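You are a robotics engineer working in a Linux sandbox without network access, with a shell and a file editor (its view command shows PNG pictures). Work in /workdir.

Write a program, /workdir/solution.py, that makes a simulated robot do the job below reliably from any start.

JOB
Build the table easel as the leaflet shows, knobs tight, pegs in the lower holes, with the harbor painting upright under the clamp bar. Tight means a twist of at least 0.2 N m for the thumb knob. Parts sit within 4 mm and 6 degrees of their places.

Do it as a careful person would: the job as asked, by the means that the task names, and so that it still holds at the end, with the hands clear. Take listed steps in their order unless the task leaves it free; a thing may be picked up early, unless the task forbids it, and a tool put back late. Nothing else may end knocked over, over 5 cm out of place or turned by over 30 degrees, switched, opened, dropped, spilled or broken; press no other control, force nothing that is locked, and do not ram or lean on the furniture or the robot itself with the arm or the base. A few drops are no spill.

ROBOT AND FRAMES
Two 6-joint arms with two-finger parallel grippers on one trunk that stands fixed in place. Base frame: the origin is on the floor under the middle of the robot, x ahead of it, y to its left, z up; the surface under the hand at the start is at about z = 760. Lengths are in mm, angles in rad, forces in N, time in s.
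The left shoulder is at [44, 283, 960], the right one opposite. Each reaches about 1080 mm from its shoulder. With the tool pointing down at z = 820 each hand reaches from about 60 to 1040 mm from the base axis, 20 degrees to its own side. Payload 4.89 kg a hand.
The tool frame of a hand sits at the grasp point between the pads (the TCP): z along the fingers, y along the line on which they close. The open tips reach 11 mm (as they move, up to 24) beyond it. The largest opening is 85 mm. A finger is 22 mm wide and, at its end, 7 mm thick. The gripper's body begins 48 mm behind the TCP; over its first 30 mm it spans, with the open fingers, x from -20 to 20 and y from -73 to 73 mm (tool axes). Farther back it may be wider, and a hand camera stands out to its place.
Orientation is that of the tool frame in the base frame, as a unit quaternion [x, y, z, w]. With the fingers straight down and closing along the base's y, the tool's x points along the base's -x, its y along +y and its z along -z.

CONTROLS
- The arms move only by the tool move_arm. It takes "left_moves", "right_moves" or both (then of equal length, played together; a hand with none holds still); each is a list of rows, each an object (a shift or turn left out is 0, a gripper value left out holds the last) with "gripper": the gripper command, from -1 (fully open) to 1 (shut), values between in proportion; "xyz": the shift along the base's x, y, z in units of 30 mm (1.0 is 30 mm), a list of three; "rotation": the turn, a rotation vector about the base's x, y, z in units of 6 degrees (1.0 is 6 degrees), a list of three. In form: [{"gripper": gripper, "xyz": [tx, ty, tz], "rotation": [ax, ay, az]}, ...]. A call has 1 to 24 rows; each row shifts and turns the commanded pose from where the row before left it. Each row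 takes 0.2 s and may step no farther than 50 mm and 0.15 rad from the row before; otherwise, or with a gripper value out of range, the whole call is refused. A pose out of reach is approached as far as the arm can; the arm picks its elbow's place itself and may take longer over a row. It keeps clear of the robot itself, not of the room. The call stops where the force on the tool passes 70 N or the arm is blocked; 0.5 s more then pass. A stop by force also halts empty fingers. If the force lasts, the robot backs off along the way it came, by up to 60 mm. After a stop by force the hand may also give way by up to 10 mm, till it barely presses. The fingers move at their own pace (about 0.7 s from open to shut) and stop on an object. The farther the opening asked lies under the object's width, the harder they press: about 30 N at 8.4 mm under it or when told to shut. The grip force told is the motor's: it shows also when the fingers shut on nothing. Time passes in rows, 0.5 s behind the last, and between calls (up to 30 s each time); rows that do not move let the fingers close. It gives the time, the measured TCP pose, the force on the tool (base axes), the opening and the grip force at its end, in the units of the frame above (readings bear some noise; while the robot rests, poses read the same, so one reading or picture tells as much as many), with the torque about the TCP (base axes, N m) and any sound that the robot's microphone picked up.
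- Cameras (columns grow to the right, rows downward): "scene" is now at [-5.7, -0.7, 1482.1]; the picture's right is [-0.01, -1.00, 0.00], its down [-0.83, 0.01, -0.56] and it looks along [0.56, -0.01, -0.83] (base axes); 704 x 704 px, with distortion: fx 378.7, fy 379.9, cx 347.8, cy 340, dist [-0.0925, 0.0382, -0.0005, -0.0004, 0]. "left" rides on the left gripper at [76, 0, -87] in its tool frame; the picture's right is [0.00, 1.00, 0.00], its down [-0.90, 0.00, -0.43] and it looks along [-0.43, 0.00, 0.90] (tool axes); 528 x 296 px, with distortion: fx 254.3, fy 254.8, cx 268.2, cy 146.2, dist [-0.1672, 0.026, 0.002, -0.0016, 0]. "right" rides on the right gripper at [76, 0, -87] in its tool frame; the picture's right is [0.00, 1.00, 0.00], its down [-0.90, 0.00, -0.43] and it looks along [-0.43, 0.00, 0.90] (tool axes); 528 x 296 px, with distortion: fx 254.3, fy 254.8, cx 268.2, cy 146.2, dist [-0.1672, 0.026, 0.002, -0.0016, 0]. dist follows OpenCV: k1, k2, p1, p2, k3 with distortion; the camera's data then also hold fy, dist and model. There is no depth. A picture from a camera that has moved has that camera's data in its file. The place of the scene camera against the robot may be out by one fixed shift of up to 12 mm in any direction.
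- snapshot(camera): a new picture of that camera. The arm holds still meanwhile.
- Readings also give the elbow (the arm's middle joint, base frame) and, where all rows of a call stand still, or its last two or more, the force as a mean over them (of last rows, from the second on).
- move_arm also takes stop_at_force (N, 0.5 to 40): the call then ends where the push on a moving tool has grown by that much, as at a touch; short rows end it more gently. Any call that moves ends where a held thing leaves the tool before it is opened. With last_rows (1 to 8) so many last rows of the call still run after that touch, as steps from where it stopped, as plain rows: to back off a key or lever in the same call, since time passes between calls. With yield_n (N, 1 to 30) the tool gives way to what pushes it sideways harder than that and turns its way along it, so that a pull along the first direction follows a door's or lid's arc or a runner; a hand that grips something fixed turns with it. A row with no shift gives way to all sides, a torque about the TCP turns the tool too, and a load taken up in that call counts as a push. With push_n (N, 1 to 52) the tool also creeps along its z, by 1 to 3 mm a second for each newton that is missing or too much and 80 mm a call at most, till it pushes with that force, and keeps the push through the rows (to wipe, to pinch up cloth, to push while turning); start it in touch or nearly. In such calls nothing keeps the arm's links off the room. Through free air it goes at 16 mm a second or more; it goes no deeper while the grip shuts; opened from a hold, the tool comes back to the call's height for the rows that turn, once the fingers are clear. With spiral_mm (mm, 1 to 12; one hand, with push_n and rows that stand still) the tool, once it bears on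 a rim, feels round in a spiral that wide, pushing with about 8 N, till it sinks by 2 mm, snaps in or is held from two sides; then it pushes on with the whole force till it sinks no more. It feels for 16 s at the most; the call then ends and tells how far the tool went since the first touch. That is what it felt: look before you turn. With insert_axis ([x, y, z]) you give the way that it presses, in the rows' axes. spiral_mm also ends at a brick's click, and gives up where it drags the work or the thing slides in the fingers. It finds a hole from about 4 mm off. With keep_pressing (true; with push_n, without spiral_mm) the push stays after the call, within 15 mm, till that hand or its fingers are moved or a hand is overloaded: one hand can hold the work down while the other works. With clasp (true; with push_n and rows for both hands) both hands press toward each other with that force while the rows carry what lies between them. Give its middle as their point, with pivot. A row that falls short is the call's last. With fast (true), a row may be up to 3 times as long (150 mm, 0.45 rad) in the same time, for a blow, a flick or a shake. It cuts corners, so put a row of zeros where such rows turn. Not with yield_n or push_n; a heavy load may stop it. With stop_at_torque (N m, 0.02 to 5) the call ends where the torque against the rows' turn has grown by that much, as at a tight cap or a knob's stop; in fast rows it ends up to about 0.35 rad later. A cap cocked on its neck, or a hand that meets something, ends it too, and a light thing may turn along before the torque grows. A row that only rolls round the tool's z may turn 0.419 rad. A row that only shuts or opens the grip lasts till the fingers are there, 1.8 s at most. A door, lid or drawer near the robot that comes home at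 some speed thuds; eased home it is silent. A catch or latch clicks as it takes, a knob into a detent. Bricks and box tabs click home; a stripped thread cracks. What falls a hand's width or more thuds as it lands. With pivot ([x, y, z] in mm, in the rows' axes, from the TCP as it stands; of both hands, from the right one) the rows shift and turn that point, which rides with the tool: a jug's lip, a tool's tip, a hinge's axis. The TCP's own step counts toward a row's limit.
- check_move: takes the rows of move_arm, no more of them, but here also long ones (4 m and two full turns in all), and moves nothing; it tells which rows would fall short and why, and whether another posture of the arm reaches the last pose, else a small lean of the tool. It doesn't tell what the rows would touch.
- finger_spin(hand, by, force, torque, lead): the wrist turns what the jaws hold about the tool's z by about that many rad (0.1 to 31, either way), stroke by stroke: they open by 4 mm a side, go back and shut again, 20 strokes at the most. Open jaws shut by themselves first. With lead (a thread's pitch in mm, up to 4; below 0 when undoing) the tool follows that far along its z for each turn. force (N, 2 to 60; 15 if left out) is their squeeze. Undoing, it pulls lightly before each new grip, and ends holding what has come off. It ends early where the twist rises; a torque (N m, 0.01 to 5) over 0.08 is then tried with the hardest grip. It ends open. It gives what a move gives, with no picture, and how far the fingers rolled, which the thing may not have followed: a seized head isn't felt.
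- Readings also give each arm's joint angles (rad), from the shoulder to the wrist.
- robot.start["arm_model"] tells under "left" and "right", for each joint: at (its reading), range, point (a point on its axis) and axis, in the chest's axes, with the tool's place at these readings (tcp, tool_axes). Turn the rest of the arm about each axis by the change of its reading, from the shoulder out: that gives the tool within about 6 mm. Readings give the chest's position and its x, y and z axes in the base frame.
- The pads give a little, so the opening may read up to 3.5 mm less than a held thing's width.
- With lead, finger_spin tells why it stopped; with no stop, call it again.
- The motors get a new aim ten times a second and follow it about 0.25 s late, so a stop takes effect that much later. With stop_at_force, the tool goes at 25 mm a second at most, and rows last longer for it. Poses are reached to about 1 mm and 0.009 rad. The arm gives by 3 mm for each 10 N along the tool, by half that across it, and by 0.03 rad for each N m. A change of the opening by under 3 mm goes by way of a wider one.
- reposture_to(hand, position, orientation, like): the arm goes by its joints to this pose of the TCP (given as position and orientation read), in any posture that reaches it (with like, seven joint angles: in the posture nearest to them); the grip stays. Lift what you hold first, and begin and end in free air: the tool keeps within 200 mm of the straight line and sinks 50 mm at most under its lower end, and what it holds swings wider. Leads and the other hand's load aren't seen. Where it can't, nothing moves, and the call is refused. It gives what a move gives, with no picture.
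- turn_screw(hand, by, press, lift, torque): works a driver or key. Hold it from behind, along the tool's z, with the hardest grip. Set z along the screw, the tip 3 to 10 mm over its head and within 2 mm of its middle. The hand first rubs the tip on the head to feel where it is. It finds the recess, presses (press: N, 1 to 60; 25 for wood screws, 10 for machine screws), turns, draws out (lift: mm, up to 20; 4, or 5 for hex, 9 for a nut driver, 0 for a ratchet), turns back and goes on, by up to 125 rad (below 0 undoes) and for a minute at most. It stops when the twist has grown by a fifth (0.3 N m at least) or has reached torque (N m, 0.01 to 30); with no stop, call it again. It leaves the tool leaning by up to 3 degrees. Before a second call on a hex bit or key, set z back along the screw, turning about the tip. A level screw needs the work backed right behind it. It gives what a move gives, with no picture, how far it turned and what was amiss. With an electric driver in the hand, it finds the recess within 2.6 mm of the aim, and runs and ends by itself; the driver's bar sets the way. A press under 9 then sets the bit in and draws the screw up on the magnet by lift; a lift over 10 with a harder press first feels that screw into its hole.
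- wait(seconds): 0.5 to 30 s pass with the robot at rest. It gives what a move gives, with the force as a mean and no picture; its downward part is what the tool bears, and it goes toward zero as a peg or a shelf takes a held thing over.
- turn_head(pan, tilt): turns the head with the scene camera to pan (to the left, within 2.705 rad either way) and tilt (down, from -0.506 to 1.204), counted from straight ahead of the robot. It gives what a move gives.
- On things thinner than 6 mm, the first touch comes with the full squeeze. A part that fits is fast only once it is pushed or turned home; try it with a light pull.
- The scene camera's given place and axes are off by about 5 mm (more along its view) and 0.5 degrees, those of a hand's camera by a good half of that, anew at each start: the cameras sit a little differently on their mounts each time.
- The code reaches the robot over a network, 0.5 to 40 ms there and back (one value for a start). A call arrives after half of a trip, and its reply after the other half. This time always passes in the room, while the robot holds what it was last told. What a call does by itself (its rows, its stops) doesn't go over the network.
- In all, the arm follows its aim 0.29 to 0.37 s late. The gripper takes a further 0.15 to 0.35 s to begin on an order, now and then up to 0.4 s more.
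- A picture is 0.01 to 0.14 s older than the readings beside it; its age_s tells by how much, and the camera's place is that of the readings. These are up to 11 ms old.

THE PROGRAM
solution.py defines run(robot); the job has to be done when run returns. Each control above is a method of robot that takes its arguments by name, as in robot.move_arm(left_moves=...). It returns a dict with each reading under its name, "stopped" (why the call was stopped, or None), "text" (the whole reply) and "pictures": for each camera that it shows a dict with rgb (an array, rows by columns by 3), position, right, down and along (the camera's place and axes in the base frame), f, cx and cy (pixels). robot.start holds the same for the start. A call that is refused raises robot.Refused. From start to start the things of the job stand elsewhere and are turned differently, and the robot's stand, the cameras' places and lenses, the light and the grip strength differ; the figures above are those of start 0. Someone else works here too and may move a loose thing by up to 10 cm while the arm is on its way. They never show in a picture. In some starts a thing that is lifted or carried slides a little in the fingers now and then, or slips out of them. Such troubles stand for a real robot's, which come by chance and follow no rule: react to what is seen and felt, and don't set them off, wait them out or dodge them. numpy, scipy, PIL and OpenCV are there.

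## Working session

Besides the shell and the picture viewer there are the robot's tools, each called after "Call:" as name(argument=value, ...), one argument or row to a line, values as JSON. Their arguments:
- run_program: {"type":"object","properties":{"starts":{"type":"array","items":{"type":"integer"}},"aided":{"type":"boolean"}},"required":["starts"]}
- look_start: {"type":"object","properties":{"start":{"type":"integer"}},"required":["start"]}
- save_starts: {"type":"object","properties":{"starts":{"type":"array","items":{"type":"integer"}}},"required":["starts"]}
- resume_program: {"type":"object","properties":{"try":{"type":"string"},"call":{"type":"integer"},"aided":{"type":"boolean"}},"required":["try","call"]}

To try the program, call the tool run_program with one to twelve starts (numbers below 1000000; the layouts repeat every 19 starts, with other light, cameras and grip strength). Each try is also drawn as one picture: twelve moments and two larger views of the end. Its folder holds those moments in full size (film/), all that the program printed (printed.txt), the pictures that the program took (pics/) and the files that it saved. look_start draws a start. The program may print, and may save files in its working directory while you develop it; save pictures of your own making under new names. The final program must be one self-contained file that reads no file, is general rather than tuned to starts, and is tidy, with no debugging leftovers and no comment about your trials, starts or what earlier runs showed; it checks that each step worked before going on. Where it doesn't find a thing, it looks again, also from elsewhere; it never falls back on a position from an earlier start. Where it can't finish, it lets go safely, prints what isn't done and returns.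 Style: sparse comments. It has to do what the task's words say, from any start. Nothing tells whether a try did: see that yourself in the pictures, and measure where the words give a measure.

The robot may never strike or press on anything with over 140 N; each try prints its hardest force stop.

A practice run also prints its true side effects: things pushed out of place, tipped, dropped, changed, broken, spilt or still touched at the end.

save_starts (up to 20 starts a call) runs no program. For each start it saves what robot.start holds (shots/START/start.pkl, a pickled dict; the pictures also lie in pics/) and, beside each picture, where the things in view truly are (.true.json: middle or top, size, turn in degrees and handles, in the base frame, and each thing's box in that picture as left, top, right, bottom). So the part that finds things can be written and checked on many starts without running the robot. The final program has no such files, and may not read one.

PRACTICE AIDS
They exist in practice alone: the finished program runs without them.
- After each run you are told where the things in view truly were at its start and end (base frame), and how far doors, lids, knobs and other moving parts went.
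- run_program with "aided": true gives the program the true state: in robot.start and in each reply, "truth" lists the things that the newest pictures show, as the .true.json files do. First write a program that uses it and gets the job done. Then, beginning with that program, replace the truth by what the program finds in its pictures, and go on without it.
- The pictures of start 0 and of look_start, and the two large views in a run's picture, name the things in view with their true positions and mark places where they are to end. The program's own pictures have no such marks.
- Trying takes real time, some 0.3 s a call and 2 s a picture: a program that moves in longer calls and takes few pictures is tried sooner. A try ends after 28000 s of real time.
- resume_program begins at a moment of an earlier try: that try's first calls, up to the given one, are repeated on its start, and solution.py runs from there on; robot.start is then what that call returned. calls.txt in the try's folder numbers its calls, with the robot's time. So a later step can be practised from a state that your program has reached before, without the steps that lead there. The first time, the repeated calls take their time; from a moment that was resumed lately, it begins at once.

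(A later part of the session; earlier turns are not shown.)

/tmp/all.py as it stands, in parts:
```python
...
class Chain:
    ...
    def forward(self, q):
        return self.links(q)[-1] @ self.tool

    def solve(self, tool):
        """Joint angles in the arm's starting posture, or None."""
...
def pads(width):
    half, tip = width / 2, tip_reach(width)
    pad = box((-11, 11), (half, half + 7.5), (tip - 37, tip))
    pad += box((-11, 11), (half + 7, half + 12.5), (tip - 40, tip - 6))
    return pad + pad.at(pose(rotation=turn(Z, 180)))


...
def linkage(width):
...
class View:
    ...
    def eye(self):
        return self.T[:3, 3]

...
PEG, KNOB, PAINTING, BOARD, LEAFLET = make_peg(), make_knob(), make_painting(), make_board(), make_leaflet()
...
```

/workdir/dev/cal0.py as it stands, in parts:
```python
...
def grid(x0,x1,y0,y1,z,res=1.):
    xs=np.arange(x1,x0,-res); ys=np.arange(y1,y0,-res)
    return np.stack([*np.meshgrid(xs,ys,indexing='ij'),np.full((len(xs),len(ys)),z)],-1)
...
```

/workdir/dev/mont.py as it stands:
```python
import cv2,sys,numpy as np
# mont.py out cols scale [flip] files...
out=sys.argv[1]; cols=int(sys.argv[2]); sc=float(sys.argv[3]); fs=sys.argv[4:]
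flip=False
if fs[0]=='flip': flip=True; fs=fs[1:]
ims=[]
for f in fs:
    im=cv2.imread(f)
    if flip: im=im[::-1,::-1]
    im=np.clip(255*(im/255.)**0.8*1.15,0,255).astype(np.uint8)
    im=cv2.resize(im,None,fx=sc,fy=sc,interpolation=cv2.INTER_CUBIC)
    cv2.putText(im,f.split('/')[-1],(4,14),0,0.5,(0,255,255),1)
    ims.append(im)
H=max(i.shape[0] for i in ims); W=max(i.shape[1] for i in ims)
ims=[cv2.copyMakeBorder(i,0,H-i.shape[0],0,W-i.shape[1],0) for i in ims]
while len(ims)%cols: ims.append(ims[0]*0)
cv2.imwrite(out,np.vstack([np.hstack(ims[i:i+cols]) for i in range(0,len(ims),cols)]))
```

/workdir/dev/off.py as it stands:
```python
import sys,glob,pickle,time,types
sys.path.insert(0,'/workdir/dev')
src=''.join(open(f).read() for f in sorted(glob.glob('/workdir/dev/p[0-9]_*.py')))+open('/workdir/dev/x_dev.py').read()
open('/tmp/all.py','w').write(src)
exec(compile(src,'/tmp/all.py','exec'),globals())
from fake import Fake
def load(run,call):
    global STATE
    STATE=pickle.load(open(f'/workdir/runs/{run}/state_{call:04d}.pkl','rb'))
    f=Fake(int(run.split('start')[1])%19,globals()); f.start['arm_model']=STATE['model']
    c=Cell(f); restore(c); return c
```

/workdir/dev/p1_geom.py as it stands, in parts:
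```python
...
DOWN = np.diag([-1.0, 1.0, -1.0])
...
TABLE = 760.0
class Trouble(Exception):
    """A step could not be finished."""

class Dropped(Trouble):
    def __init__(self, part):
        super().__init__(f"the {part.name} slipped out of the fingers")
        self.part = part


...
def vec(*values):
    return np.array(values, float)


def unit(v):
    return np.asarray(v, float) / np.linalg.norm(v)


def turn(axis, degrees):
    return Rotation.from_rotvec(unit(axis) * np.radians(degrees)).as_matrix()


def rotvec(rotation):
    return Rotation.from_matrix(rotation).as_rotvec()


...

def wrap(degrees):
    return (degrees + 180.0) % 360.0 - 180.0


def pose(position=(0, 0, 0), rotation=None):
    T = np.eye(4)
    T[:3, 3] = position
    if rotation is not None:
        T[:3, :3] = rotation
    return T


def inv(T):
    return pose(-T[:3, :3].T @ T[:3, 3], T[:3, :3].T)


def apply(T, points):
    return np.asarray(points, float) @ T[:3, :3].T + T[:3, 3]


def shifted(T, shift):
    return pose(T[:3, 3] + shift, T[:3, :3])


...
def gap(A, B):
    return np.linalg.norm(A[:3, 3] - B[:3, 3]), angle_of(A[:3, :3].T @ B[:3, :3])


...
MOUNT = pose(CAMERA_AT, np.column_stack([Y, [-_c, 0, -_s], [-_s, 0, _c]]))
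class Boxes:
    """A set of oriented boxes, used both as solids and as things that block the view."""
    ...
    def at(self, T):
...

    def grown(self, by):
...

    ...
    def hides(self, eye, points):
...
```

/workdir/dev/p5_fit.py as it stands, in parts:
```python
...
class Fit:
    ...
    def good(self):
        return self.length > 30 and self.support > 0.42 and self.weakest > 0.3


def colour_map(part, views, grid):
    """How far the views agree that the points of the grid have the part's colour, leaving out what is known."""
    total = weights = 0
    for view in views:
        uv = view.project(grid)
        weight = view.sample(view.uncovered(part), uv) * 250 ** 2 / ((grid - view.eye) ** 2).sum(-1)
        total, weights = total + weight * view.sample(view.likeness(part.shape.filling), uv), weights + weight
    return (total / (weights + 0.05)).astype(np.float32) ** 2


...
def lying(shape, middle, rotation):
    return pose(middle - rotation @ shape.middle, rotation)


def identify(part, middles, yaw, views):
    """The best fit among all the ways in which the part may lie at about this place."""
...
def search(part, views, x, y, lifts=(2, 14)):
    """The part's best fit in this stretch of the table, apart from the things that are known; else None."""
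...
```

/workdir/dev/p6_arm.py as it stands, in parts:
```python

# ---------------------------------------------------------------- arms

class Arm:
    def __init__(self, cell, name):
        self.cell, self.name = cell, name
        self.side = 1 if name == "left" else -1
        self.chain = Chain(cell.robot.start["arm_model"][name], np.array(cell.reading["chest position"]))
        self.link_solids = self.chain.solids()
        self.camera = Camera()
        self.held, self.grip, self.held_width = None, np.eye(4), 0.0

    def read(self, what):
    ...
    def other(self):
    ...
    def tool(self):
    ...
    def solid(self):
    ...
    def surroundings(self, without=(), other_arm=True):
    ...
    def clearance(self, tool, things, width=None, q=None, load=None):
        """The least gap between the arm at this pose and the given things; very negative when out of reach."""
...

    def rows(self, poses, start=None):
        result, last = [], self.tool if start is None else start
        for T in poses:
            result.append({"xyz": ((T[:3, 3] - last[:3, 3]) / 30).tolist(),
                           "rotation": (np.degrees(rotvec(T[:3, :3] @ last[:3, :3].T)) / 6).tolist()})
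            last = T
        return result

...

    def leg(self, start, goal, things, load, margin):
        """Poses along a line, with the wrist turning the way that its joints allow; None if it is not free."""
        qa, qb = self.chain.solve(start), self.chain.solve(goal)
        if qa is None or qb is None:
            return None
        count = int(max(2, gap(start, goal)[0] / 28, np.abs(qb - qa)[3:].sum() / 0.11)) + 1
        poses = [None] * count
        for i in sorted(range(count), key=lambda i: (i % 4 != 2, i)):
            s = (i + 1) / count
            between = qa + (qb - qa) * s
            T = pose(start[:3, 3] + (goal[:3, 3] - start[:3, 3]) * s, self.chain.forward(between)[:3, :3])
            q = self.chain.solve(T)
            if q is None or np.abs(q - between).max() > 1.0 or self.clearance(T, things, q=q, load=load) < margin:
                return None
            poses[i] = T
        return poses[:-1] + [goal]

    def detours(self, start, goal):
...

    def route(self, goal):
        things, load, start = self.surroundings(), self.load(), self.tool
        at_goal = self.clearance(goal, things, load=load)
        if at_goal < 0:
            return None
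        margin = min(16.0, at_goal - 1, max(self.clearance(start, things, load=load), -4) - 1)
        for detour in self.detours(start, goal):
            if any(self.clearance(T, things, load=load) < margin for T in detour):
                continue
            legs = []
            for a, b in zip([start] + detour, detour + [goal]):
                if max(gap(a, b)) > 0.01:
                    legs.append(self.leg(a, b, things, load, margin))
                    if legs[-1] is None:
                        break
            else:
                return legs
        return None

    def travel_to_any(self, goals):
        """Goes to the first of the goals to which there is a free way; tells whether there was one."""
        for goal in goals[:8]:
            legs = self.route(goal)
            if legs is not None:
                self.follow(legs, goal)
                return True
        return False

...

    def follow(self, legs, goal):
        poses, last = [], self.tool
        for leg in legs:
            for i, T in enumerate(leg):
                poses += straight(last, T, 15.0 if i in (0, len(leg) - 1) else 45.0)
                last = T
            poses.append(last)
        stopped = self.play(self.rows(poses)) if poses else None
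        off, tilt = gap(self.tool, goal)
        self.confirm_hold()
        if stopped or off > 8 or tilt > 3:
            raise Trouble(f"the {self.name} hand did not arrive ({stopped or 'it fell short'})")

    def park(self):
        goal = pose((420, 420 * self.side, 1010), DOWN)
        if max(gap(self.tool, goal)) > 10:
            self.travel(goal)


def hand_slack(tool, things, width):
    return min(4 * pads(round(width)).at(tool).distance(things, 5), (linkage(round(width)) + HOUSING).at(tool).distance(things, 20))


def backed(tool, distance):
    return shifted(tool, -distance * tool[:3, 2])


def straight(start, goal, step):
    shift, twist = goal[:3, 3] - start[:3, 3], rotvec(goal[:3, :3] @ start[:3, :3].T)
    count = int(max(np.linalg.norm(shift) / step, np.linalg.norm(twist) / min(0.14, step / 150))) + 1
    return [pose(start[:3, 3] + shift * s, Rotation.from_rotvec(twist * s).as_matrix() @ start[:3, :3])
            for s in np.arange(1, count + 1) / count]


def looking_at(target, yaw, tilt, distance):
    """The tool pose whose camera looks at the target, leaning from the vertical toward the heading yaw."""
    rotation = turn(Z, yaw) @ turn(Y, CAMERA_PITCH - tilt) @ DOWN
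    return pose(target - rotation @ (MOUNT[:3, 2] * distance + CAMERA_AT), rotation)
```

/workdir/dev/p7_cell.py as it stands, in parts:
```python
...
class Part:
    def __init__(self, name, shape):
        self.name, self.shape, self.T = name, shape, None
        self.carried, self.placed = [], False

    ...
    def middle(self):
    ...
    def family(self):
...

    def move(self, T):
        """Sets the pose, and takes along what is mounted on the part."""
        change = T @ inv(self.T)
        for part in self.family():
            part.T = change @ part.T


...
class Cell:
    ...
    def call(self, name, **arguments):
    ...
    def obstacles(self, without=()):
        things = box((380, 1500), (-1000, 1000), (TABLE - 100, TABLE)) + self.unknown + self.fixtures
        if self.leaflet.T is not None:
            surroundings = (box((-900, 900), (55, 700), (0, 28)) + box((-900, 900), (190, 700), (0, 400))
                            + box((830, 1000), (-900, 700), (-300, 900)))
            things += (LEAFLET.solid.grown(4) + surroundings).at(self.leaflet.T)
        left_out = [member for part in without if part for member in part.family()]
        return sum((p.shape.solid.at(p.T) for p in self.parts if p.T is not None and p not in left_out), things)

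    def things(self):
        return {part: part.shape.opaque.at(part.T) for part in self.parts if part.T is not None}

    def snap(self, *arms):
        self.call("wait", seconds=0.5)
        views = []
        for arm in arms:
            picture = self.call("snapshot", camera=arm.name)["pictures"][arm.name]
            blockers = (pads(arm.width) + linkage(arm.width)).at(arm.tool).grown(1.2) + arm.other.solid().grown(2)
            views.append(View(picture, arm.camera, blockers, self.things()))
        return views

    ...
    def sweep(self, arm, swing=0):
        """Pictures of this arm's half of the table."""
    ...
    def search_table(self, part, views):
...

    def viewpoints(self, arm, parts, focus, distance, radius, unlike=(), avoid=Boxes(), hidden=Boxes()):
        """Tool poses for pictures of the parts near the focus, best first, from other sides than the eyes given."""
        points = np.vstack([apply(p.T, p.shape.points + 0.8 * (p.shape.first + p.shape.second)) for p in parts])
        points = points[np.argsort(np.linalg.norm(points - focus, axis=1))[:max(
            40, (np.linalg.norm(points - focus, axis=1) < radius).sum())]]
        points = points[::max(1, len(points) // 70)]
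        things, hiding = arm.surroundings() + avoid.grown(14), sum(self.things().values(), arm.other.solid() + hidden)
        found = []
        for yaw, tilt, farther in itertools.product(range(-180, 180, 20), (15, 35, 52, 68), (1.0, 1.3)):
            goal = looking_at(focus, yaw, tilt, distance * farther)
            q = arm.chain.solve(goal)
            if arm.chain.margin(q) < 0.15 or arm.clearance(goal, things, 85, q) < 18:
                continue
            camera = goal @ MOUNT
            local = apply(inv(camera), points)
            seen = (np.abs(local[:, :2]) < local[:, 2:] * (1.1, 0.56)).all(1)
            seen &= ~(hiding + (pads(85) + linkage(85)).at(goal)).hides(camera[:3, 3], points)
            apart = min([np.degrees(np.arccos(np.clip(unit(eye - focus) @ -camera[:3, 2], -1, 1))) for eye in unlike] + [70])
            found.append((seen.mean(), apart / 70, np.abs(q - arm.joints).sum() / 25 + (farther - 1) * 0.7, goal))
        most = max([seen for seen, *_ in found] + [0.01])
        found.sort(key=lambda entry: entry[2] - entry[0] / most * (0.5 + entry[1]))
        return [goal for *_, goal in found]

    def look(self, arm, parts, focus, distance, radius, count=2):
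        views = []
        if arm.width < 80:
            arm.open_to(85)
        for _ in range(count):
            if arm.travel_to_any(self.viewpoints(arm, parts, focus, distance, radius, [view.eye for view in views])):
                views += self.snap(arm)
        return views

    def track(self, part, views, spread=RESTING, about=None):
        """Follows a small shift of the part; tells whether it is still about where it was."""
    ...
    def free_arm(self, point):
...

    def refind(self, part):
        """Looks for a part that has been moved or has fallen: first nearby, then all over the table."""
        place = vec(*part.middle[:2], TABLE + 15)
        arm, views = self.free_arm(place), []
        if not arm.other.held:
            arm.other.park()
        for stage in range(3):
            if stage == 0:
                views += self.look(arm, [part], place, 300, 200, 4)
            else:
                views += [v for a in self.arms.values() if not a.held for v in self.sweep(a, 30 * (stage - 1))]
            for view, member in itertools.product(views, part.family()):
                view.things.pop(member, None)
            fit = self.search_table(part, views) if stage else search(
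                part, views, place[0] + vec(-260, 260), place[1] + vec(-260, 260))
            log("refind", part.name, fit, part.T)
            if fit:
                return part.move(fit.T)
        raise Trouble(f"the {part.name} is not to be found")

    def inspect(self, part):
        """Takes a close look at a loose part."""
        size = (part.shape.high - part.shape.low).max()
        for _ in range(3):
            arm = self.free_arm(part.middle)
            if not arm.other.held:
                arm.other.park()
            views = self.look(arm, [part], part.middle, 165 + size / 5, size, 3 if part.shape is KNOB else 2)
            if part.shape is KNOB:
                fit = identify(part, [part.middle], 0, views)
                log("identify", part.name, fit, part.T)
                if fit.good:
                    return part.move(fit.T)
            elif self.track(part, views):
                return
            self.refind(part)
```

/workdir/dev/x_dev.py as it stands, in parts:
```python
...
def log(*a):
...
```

View /workdir/start0/pics/000_scene.png

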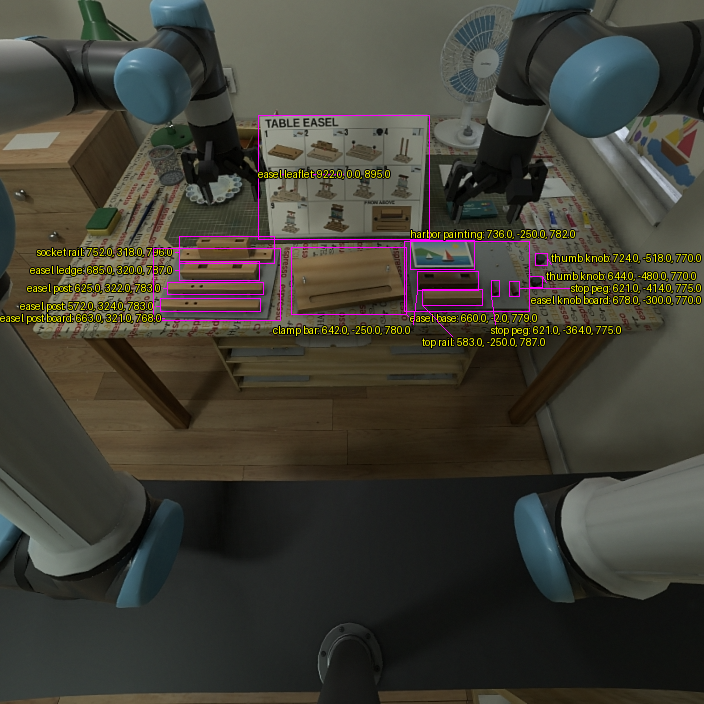

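```bash
cd /workdir && grep -E "^\[|Error|File|error" runs/006_start0/printed.txt | cut -c1-220 | tail -32; ls runs/006_start0 runs/006_start0/pics | head -120; ls *.png dev/*.png /tmp/*.png 2>/dev/null | head -50
```

```text
[247 654s] == checkpoint knob
[259 681s] identify knob sup 0.48 weak 0.43 len 533 d=[-0.5 -1.4  0.1] r=[  -5.7   -8.2 -169.6]
[259 681s] plan knob right 5.69 0.00 [[ 0.    0.   -1.  ]
[264 692s] track knob sup 0.62 weak 0.52 len 130 d=[-0.3  0.4 -0. ] r=[ 0.2  0.  -0. ]
[274 706s] descent None [0.57 0.39]
[280 714s] shut 26.70 26 [-0.2 -0.1  0.4]
[283 717s] == checkpoint held knob
[290 733s] track base sup 0.62 weak 0.55 len 1770 d=[ 1.3 -0.7 -0. ] r=[ 0.2 -0.1 -0.2]
[298 759s] grip knob sup 0.39 weak 0.31 len 255 d=[ 0.4 -0.4  0.3] r=[ 1.4  0.8 -0. ]
[298 759s] still base sup 0.57 weak 0.47 len 1630 d=[ 0.2 -0.1  0.2] r=[ 0.3  0.1 -0.1]
[298 759s] align 0.20 0.36 14.45
[304 769s] touch stopped in row 12 (right hand): the force on the tool changed by as much as was asked; the commanded pose now lies on the row's line, as far along as the tool got 5.05 [-1.   0.6 -3.7]
[309 822s] time: 822.0
[310 874s] time: 874.8
[311 927s] time: 927.4
[312 963s] time: 963.7
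[316 966s] track knob sup 0.40 weak 0.36 len 192 d=[ 0.2  0.3 -0.5] r=[-0.  -0.7 -0.3]
[316 966s] result [0. 0. 0.] r=[0. 0. 0.]
[317 967s] == checkpoint post
[326 992s] track post sup 0.81 weak 0.72 len 1330 d=[0.6 0.3 0.2] r=[ 0.2 -0.2  1.4]
[326 992s] plan post right 2.21 0.50 [[  0.     1.     0.  ]
[333 1014s] track post sup 0.90 weak 0.87 len 539 d=[-1.   1.1  0.4] r=[ 0.2 -0.  -0.1]
[343 1028s] descent None [1.98 0.27]
[349 1036s] shut 21.90 22 [-0.1 -0.6  0.4]
[352 1040s] == checkpoint held post
[352 1040s] track socket rail sup 0.00 weak 0.00 len 0 d=[0. 0. 0.] r=[-0. -0. -0.]
  File "solution.py", line 1565, in measure
  File "solution.py", line 1306, in refind
  File "solution.py", line 877, in search
  File "solution.py", line 822, in colour_map
AttributeError: 'float' object has no attribute 'astype'
[352 1040s] cpu 120.76
runs/006_start0:
calls.txt
done.txt
film
film.png
pics
printed.txt
solution.py
state_0090.pkl
state_0114.pkl
state_0171.pkl
state_0206.pkl
state_0247.pkl
state_0283.pkl
state_0317.pkl
state_0352.pkl

runs/006_start0/pics:
000_left.json
000_left.png
000_right.json
000_right.png
000_scene.json
000_scene.png
007_scene.json
007_scene.png
011_left.json
011_left.png
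015_left.json
015_left.png
019_left.json
019_left.png
024_left.json
024_left.png
029_left.json
029_left.png
033_left.json
033_left.png
038_right.json
038_right.png
042_right.json
042_right.png
046_right.json
046_right.png
051_right.json
051_right.png
056_right.json
056_right.png
060_right.json
060_right.png
065_left.json
065_left.png
068_left.json
068_left.png
072_left.json
072_left.png
077_left.json
077_left.png
082_left.json
082_left.png
085_left.json
085_left.png
090_right.json
090_right.png
094_right.json
094_right.png
097_right.json
097_right.png
102_right.json
102_right.png
105_right.json
105_right.png
109_right.json
109_right.png
115_left.json
115_left.png
120_left.json
120_left.png
126_left.json
126_left.png
131_left.json
131_left.png
142_right.json
142_right.png
147_right.json
147_right.png
153_left.json
153_left.png
154_right.json
154_right.png
161_left.json
161_left.png
162_right.json
162_right.png
170_left.json
170_left.png
171_right.json
171_right.png
178_left.json
178_left.png
179_right.json
179_right.png
199_left.json
199_left.png
200_right.json
200_right.png
206_right.json
206_right.png
210_right.json
210_right.png
213_right.json
213_right.png
219_right.json
219_right.png
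229_right.json
229_right.png
245_left.json
245_left.png
249_left.json
249_left.png
```

View /workdir/runs/006_start0/film.png

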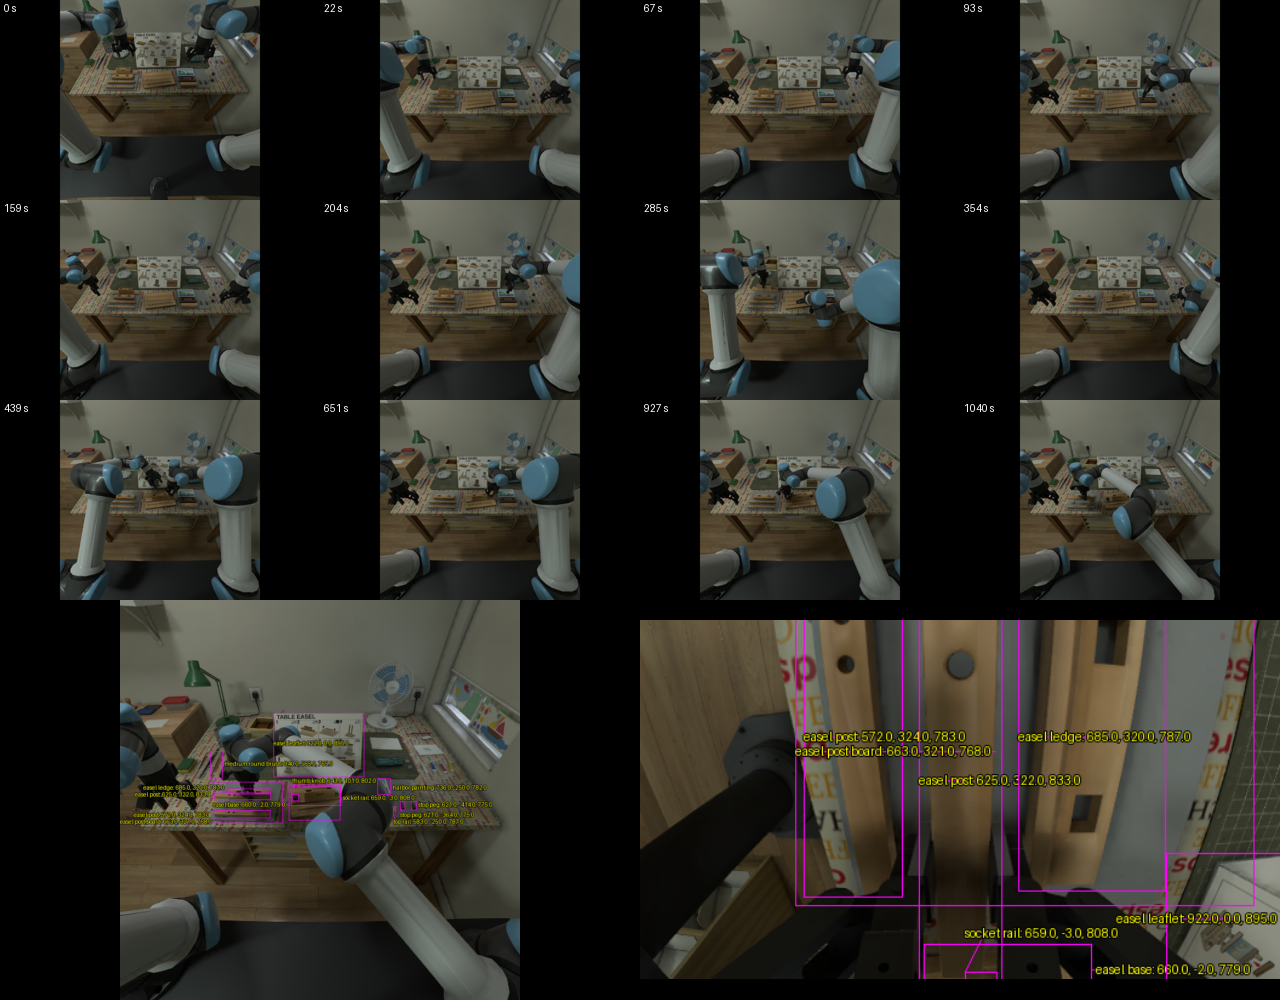

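```bash
cd /workdir && ls runs/004_start0/pics/*.png runs/003_start0/pics/*.png | xargs -n1 basename | tr '\n' ' '; python dev/mont.py /tmp/m.png 4 0.75 flip $(ls runs/004_start0/pics/*.png | grep -v -e scene -e 000_ | head -16)
```

```text
000_left.png 000_right.png 000_scene.png 007_right.png 012_right.png 016_right.png 021_right.png 025_right.png 030_right.png 035_right.png 040_right.png 045_right.png 050_right.png 054_right.png 059_right.png 064_right.png 069_right.png 073_right.png 078_right.png 083_right.png 087_right.png 092_right.png 097_right.png 102_right.png 106_right.png 111_right.png 115_right.png 120_right.png 125_right.png 000_left.png 000_right.png 000_scene.png 002_right.png 003_right.png 006_right.png 027_right.png 029_right.png 032_right.png 034_right.png 036_right.png 038_right.png 042_right.png 045_right.png 047_right.png 049_right.png 052_right.png 057_right.png 069_left.png 071_left.png 074_left.png 093_left.png 095_left.png 098_left.png 117_right.png 119_right.png 121_right.png 139_right.png 142_right.png 144_right.png 
```

View /tmp/m.png

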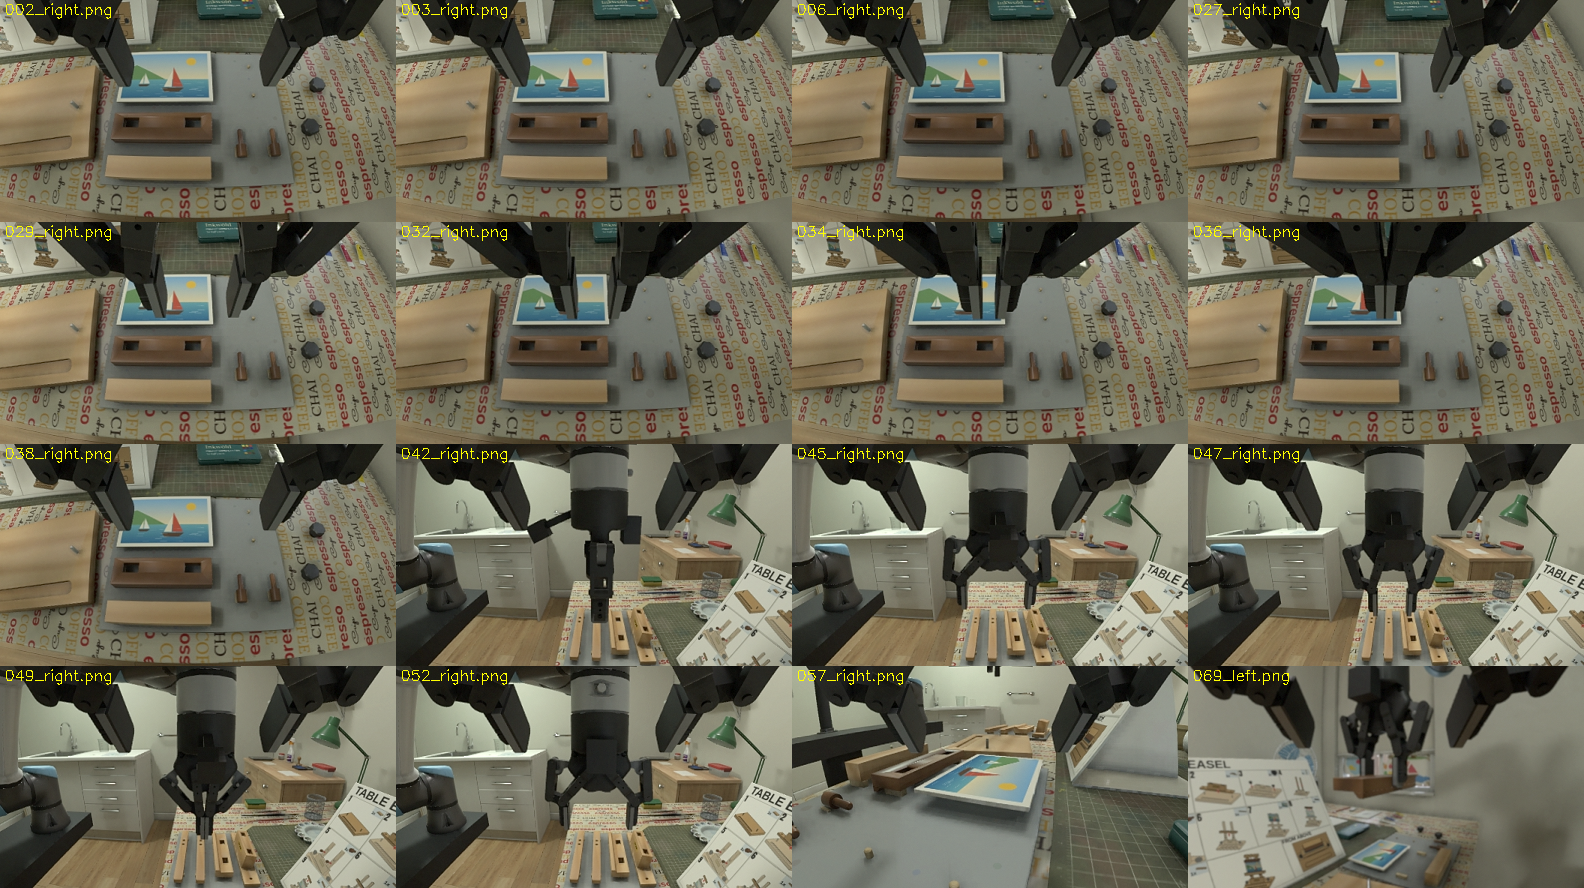

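```bash
cd /workdir && cp -r dev /tmp/dev_backup_1 && python - <<'EOF'
import re
f='dev/p6_arm.py'; s=open(f).read()
a=s.index('    def rows(self, poses'); b=s.index('    def leg(self')
s=s[:a]+'''    def command(self, rows, **options):
        stopped = self.cell.call("move_arm", **{self.name + "_moves": rows}, **options)["stopped"]
        if stopped or gap(self.aim, self.tool)[0] > 8:
            self.aim = self.tool
        self.confirm_hold()
        return stopped

    def play(self, poses, **options):
        """Runs through the poses; gives the reason if it was stopped."""
        for first in range(0, len(poses), 24):
            rows = []
            for T in poses[first:first + 24]:
                rows.append({"xyz": ((T[:3, 3] - self.aim[:3, 3]) / 30).tolist(),
                             "rotation": (np.degrees(rotvec(T[:3, :3] @ self.aim[:3, :3].T)) / 6).tolist()})
                self.aim = T
            stopped = self.command(rows, **options)
            if stopped:
                return stopped
        return None

    def trim(self):
        """Takes in half of the arm's present error; all of it would set the sticking joints hunting."""
        self.aim = between(self.aim, self.tool, 0.5)

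    def glide(self, goal, step=20.0, **options):
        self.trim()
        return self.play(straight(self.aim, goal, step), **options)

    def slide(self, shift, step=20.0, **options):
        return self.play(straight(self.aim, shifted(self.aim, shift), step), **options)

    def settle(self, goal, point=None, within=0.5):
        """Goes to the goal and works off what the point that rides with the tool is then out by."""
        point = goal[:3, 3] if point is None else point
        self.trim()
        self.play(straight(self.aim, goal, 10.0) + [goal])
        for _ in range(3):
            miss = point - apply(self.tool @ inv(goal), point)
            if np.linalg.norm(miss) < within:
                break
            self.play([shifted(self.aim, 0.7 * miss)] * 2)

    def open_to(self, width):
        self.command([{"gripper": float(np.clip((42.5 - width) / 43.2, -1, 1)) if width < 85 else -1.0}])

    def shut(self):
        self.command([{"gripper": 1.0}])
        return float(self.read("width"))

    def confirm_hold(self):
        if self.held and self.read("width") < self.held_width - min(3.0, 0.6 * self.held_width):
            part, self.held = self.held, None
            part.lost = True
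            raise Trouble(f"the {part.name} slipped out of the fingers")

'''+s[b:]
s=s.replace('''        self.held, self.grip, self.held_width = None, np.eye(4), 0.0
''','''        self.aim = self.tool
        self.held, self.grip, self.held_width = None, np.eye(4), 0.0
''')
s=s.replace('''    def leg(self, start, goal, things, load, margin):''','''    def leg(self, start, goal, free):''')
s=s.replace('''np.abs(q - between).max() > 1.0 or self.clearance(T, things, q=q, load=load) < margin:''','''np.abs(q - blend).max() > 1.0 or not free(T, q):''')
s=s.replace('''between = qa + (qb - qa) * s''','''blend = qa + (qb - qa) * s''').replace('self.chain.forward(between)','self.chain.forward(blend)')
a=s.index('    def route(self'); b=s.index('    def travel_to_any')
s=s[:a]+'''    def route(self, goal):
        things, load, start = self.surroundings(), self.load(), self.tool
        ends = [(T[:3, 3], self.clearance(T, things, load=load)) for T in (start, goal)]
        if ends[1][1] < 0:
            return None

        def free(T, q=None):
            margin = min(max(room, -4) - 1 + 0.1 * np.linalg.norm(T[:3, 3] - end) for end, room in ends)
            return self.clearance(T, things, q=q, load=load) >= min(16.0, margin)

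        for detour in self.detours(start, goal):
            if not all(free(T) for T in detour):
                continue
            legs = []
            for a, b in zip([start] + detour, detour + [goal]):
                if max(gap(a, b)) > 0.01:
                    legs.append(self.leg(a, b, free))
                    if legs[-1] is None:
                        break
            else:
                return legs
        return None

'''+s[b:]
a=s.index('    def follow(self'); b=s.index('def hand_slack')
s=s[:a]+'''    def follow(self, legs, goal):
        self.trim()
        poses = [self.aim]
        for leg in legs:
            for i, T in enumerate(leg):
                poses += straight(poses[-1], T, 15.0 if i in (0, len(leg) - 1) else 45.0)
            poses.append(poses[-1])
        stopped = self.play(poses[1:])
        off, tilt = gap(self.tool, goal)
        if stopped or off > 8 or tilt > 3:
            self.cell.call("wait", seconds=1.0)
            self.confirm_hold()
            raise Trouble(f"the {self.name} hand did not arrive ({stopped or 'it fell short'})")

    def park(self):
        """Makes way for the other arm; with a load it stays over the table."""
        if self.held:
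            spots = [apply(self.cell.leaflet.T, (-self.side * aside, -190, up)) for aside in (400, 320) for up in (200, 280)]
            goals = [pose(spot, turn(Z, yaw) @ self.tool[:3, :3]) for spot in spots for yaw in (0, 35 * self.side)]
        else:
            goals = [pose((420, 420 * self.side, 1010), DOWN)]
        if max(gap(self.tool, goals[0])) > 10 and not self.travel_to_any(goals):
            raise Trouble(f"the {self.name} hand cannot make way")


'''+s[b:]
a=s.index('def straight'); b=s.index('def looking_at')
s=s[:a]+'''def between(A, B, share):
    twist = Rotation.from_rotvec(rotvec(B[:3, :3] @ A[:3, :3].T) * share).as_matrix()
    return pose(A[:3, 3] + (B[:3, 3] - A[:3, 3]) * share, twist @ A[:3, :3])


def straight(start, goal, step):
    distance, degrees = gap(start, goal)
    count = int(max(distance / step, degrees / min(8.0, 0.4 * step))) + 1
    return [between(start, goal, (i + 1) / count) for i in range(count)]


'''+s[b:]
open(f,'w').write(s)

f='dev/p1_geom.py'; s=open(f).read()
a=s.index('class Dropped'); b=s.index('# ------')
s=s[:a]+s[b:]
open(f,'w').write(s)

f='dev/p7_cell.py'; s=open(f).read()
s=s.replace('self.carried, self.placed = [], False','self.carried, self.placed, self.lost = [], False, False')
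s=s.replace('''        left_out = [member for part in without if part for member in part.family()]
        return sum((p.shape.solid.at(p.T) for p in self.parts if p.T is not None and p not in left_out), things)

    def things(self):
        return {part: part.shape.opaque.at(part.T) for part in self.parts if part.T is not None}
''','''        return sum((part.shape.solid.at(part.T) for part in self.known(without)), things)

    def known(self, without=()):
        left_out = [member for part in self.parts if part.lost or part in without for member in part.family()]
        return [part for part in self.parts if part.T is not None and part not in left_out]

    def things(self):
        return {part: part.shape.opaque.at(part.T) for part in self.known()}
''')
s=s.replace('''        self.call("wait", seconds=0.5)
        views = []
''','''        self.call("wait", seconds=0.5)
        views = []
        for arm in self.arms.values():
            arm.confirm_hold()
''')
a=s.index('    def viewpoints('); b=s.index('    def look(')
s=s[:a]+'''    def viewpoints(self, arm, parts, focus, distance, radius, unlike=(), avoid=Boxes(), hidden=Boxes()):
        """Tool poses for pictures of the parts near the focus, best first, from other sides than the eyes given."""
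        groups = [part.points_near(focus, radius) for part in parts]
        points, firsts = np.vstack(groups), np.cumsum([0] + [len(group) for group in groups[:-1]])
        things, hiding = arm.surroundings() + avoid.grown(14), sum(self.things().values(), arm.other.solid() + hidden)
        goals, counts, angles, efforts = [], [], [], []
        for yaw, tilt, farther in itertools.product(range(-180, 180, 20), (15, 35, 52, 68), (1.0, 1.3, 1.7)):
            goal = looking_at(focus, yaw, tilt, distance * farther)
            q = arm.chain.solve(goal)
            if arm.chain.margin(q) < 0.15 or arm.clearance(goal, things, 85, q) < 18:
                continue
            camera = goal @ MOUNT
            local = apply(inv(camera), points)
            seen = (np.abs(local[:, :2]) < local[:, 2:] * (1.1, 0.56)).all(1)
            seen &= ~(hiding + (pads(85) + linkage(85)).at(goal)).hides(camera[:3, 3], points)
            goals.append(goal)
            counts.append(np.add.reduceat(seen.astype(float), firsts))
            angles.append(min([angle_between(focus - eye, camera[:3, 2]) for eye in unlike] + [55]) / 55)
            efforts.append(np.abs(q - arm.joints).sum() / 25 + 0.6 * (farther - 1) + 0.2 * (tilt > 60)
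                           + 0.15 * (abs(yaw) > 110 and tilt > 20))
        if not goals:
            return []
        shares = (np.array(counts) / np.maximum(np.max(counts, 0), 1)).mean(1)
        return [goals[i] for i in np.argsort(efforts - shares * (0.6 + np.array(angles)))]

'''+s[b:]
s=s.replace('''    def move(self, T):
''','''    def points_near(self, focus, radius):
        shape = self.shape
        points = apply(self.T, shape.points + 0.8 * (shape.first + shape.second))
        distances = np.linalg.norm(points - focus, axis=1)
        points = points[distances <= max(radius, np.sort(distances)[30])]
        return points[np.linspace(0, len(points) - 1, 45).astype(int)]

    def move(self, T):
''')
a=s.index('    def refind(')
s=s[:a]+'''    def refind(self, part):
        """Looks for a part that has been moved or has fallen: first nearby, then all over the table."""
        part.lost = True
        place = vec(*part.middle[:2], TABLE + 15)
        part.move(lying(part.shape, place, part.shape.attitudes[0]))
        arm, views = self.free_arm(place), []
        arm.other.park()
        for stage in range(3):
            if stage == 0:
                views += self.look(arm, [part], place, 320, 200, 4)
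            else:
                views += [v for a in self.arms.values() if not a.held for v in self.sweep(a, 30 * (stage - 1))]
            fit = self.search_table(part, views) if stage else search(
                part, views, place[0] + vec(-260, 260), place[1] + vec(-260, 260))
            log("refind", part.name, fit, part.T)
            if fit:
                part.lost = False
                return part.move(fit.T)
        raise Trouble(f"the {part.name} is not to be found")

    def inspect(self, part):
        """Takes a close look at a loose part."""
        size = (part.shape.high - part.shape.low).max()
        for _ in range(3):
            if part.lost:
                self.refind(part)
            arm = self.free_arm(part.middle)
            arm.other.park()
            views = self.look(arm, [part], part.middle, 165 + size / 5, size, 3 if part.shape is KNOB else 2)
            if part.shape is KNOB:
                fit = identify(part, [part.middle], 0, views)
                log("identify", part.name, fit, part.T)
                if fit.good:
                    part.move(fit.T)
                    return views
            elif self.track(part, views):
                return views
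            part.lost = True
        raise Trouble(f"the {part.name} is not clearly to be seen")
'''
open(f,'w').write(s)

f='dev/p1_geom.py'; s=open(f).read()
s=s.replace('''def wrap(degrees):''','''def angle_between(a, b):
    return np.degrees(np.arccos(np.clip(unit(a) @ unit(b), -1, 1)))


def wrap(degrees):''')
open(f,'w').write(s)

f='dev/p5_fit.py'; s=open(f).read()
s=s.replace('    total = weights = 0\n','    total = weights = np.zeros(grid.shape[:2])\n')
s=s.replace('''        return self.length > 30 and self.support > 0.42 and self.weakest > 0.3
''','''        return self.length > 30 and self.support > 0.42 and self.weakest > 0.3

    @property
    def refuted(self):
        return self.length > 60 and self.support < 0.3
''')
open(f,'w').write(s)
EOF
cat > /tmp/t.py <<'EOF'
exec(open('/workdir/dev/off.py').read())
EOF
python /tmp/t.py; cat dev/t_find.py
```

```text
import sys; sys.path.insert(0,'/workdir/dev')
from data import *
L=[('base',BASE),('socket rail',RAIL),('ledge',LEDGE),('easel post',POST),('easel post',POST),('top rail',TOP),('clamp bar',CLAMP),('painting',PAINTING),('peg',PEG),('peg',PEG),('thumb knob',KNOB),('thumb knob',KNOB),('board',BOARD),('board',BOARD)]
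for s in list(map(int,sys.argv[1:])) or STARTS:
    if s: cams,vs,sc=load_cal(s)
    else:
        cams,vs=load_run('runs/006_start0'); vs=vs[1:13]
        for c in('left','right'): w=[v for v in vs if v.cam==c]; learn_cloth(w); calibrate(w)
    tr=truth(s); out=[]
    for n,sh in L:
        p=Part(n,sh); f=search(p,vs,(400,1000),(-760,760))
        if f is None: out.append(n+' NONE'); continue
        for v in vs: v.things[p]=sh.opaque.at(f.T)
        m=apply(f.T,sh.middle); e=min(np.linalg.norm((np.array(x['centre'])-m)[:2]) for x in tr if n in x['name'])
        out.append('%s %.0f %.2f %.2f'%(n[-4:],e,f.support,f.weakest))
    print(s,' | '.join(out),flush=True)
```

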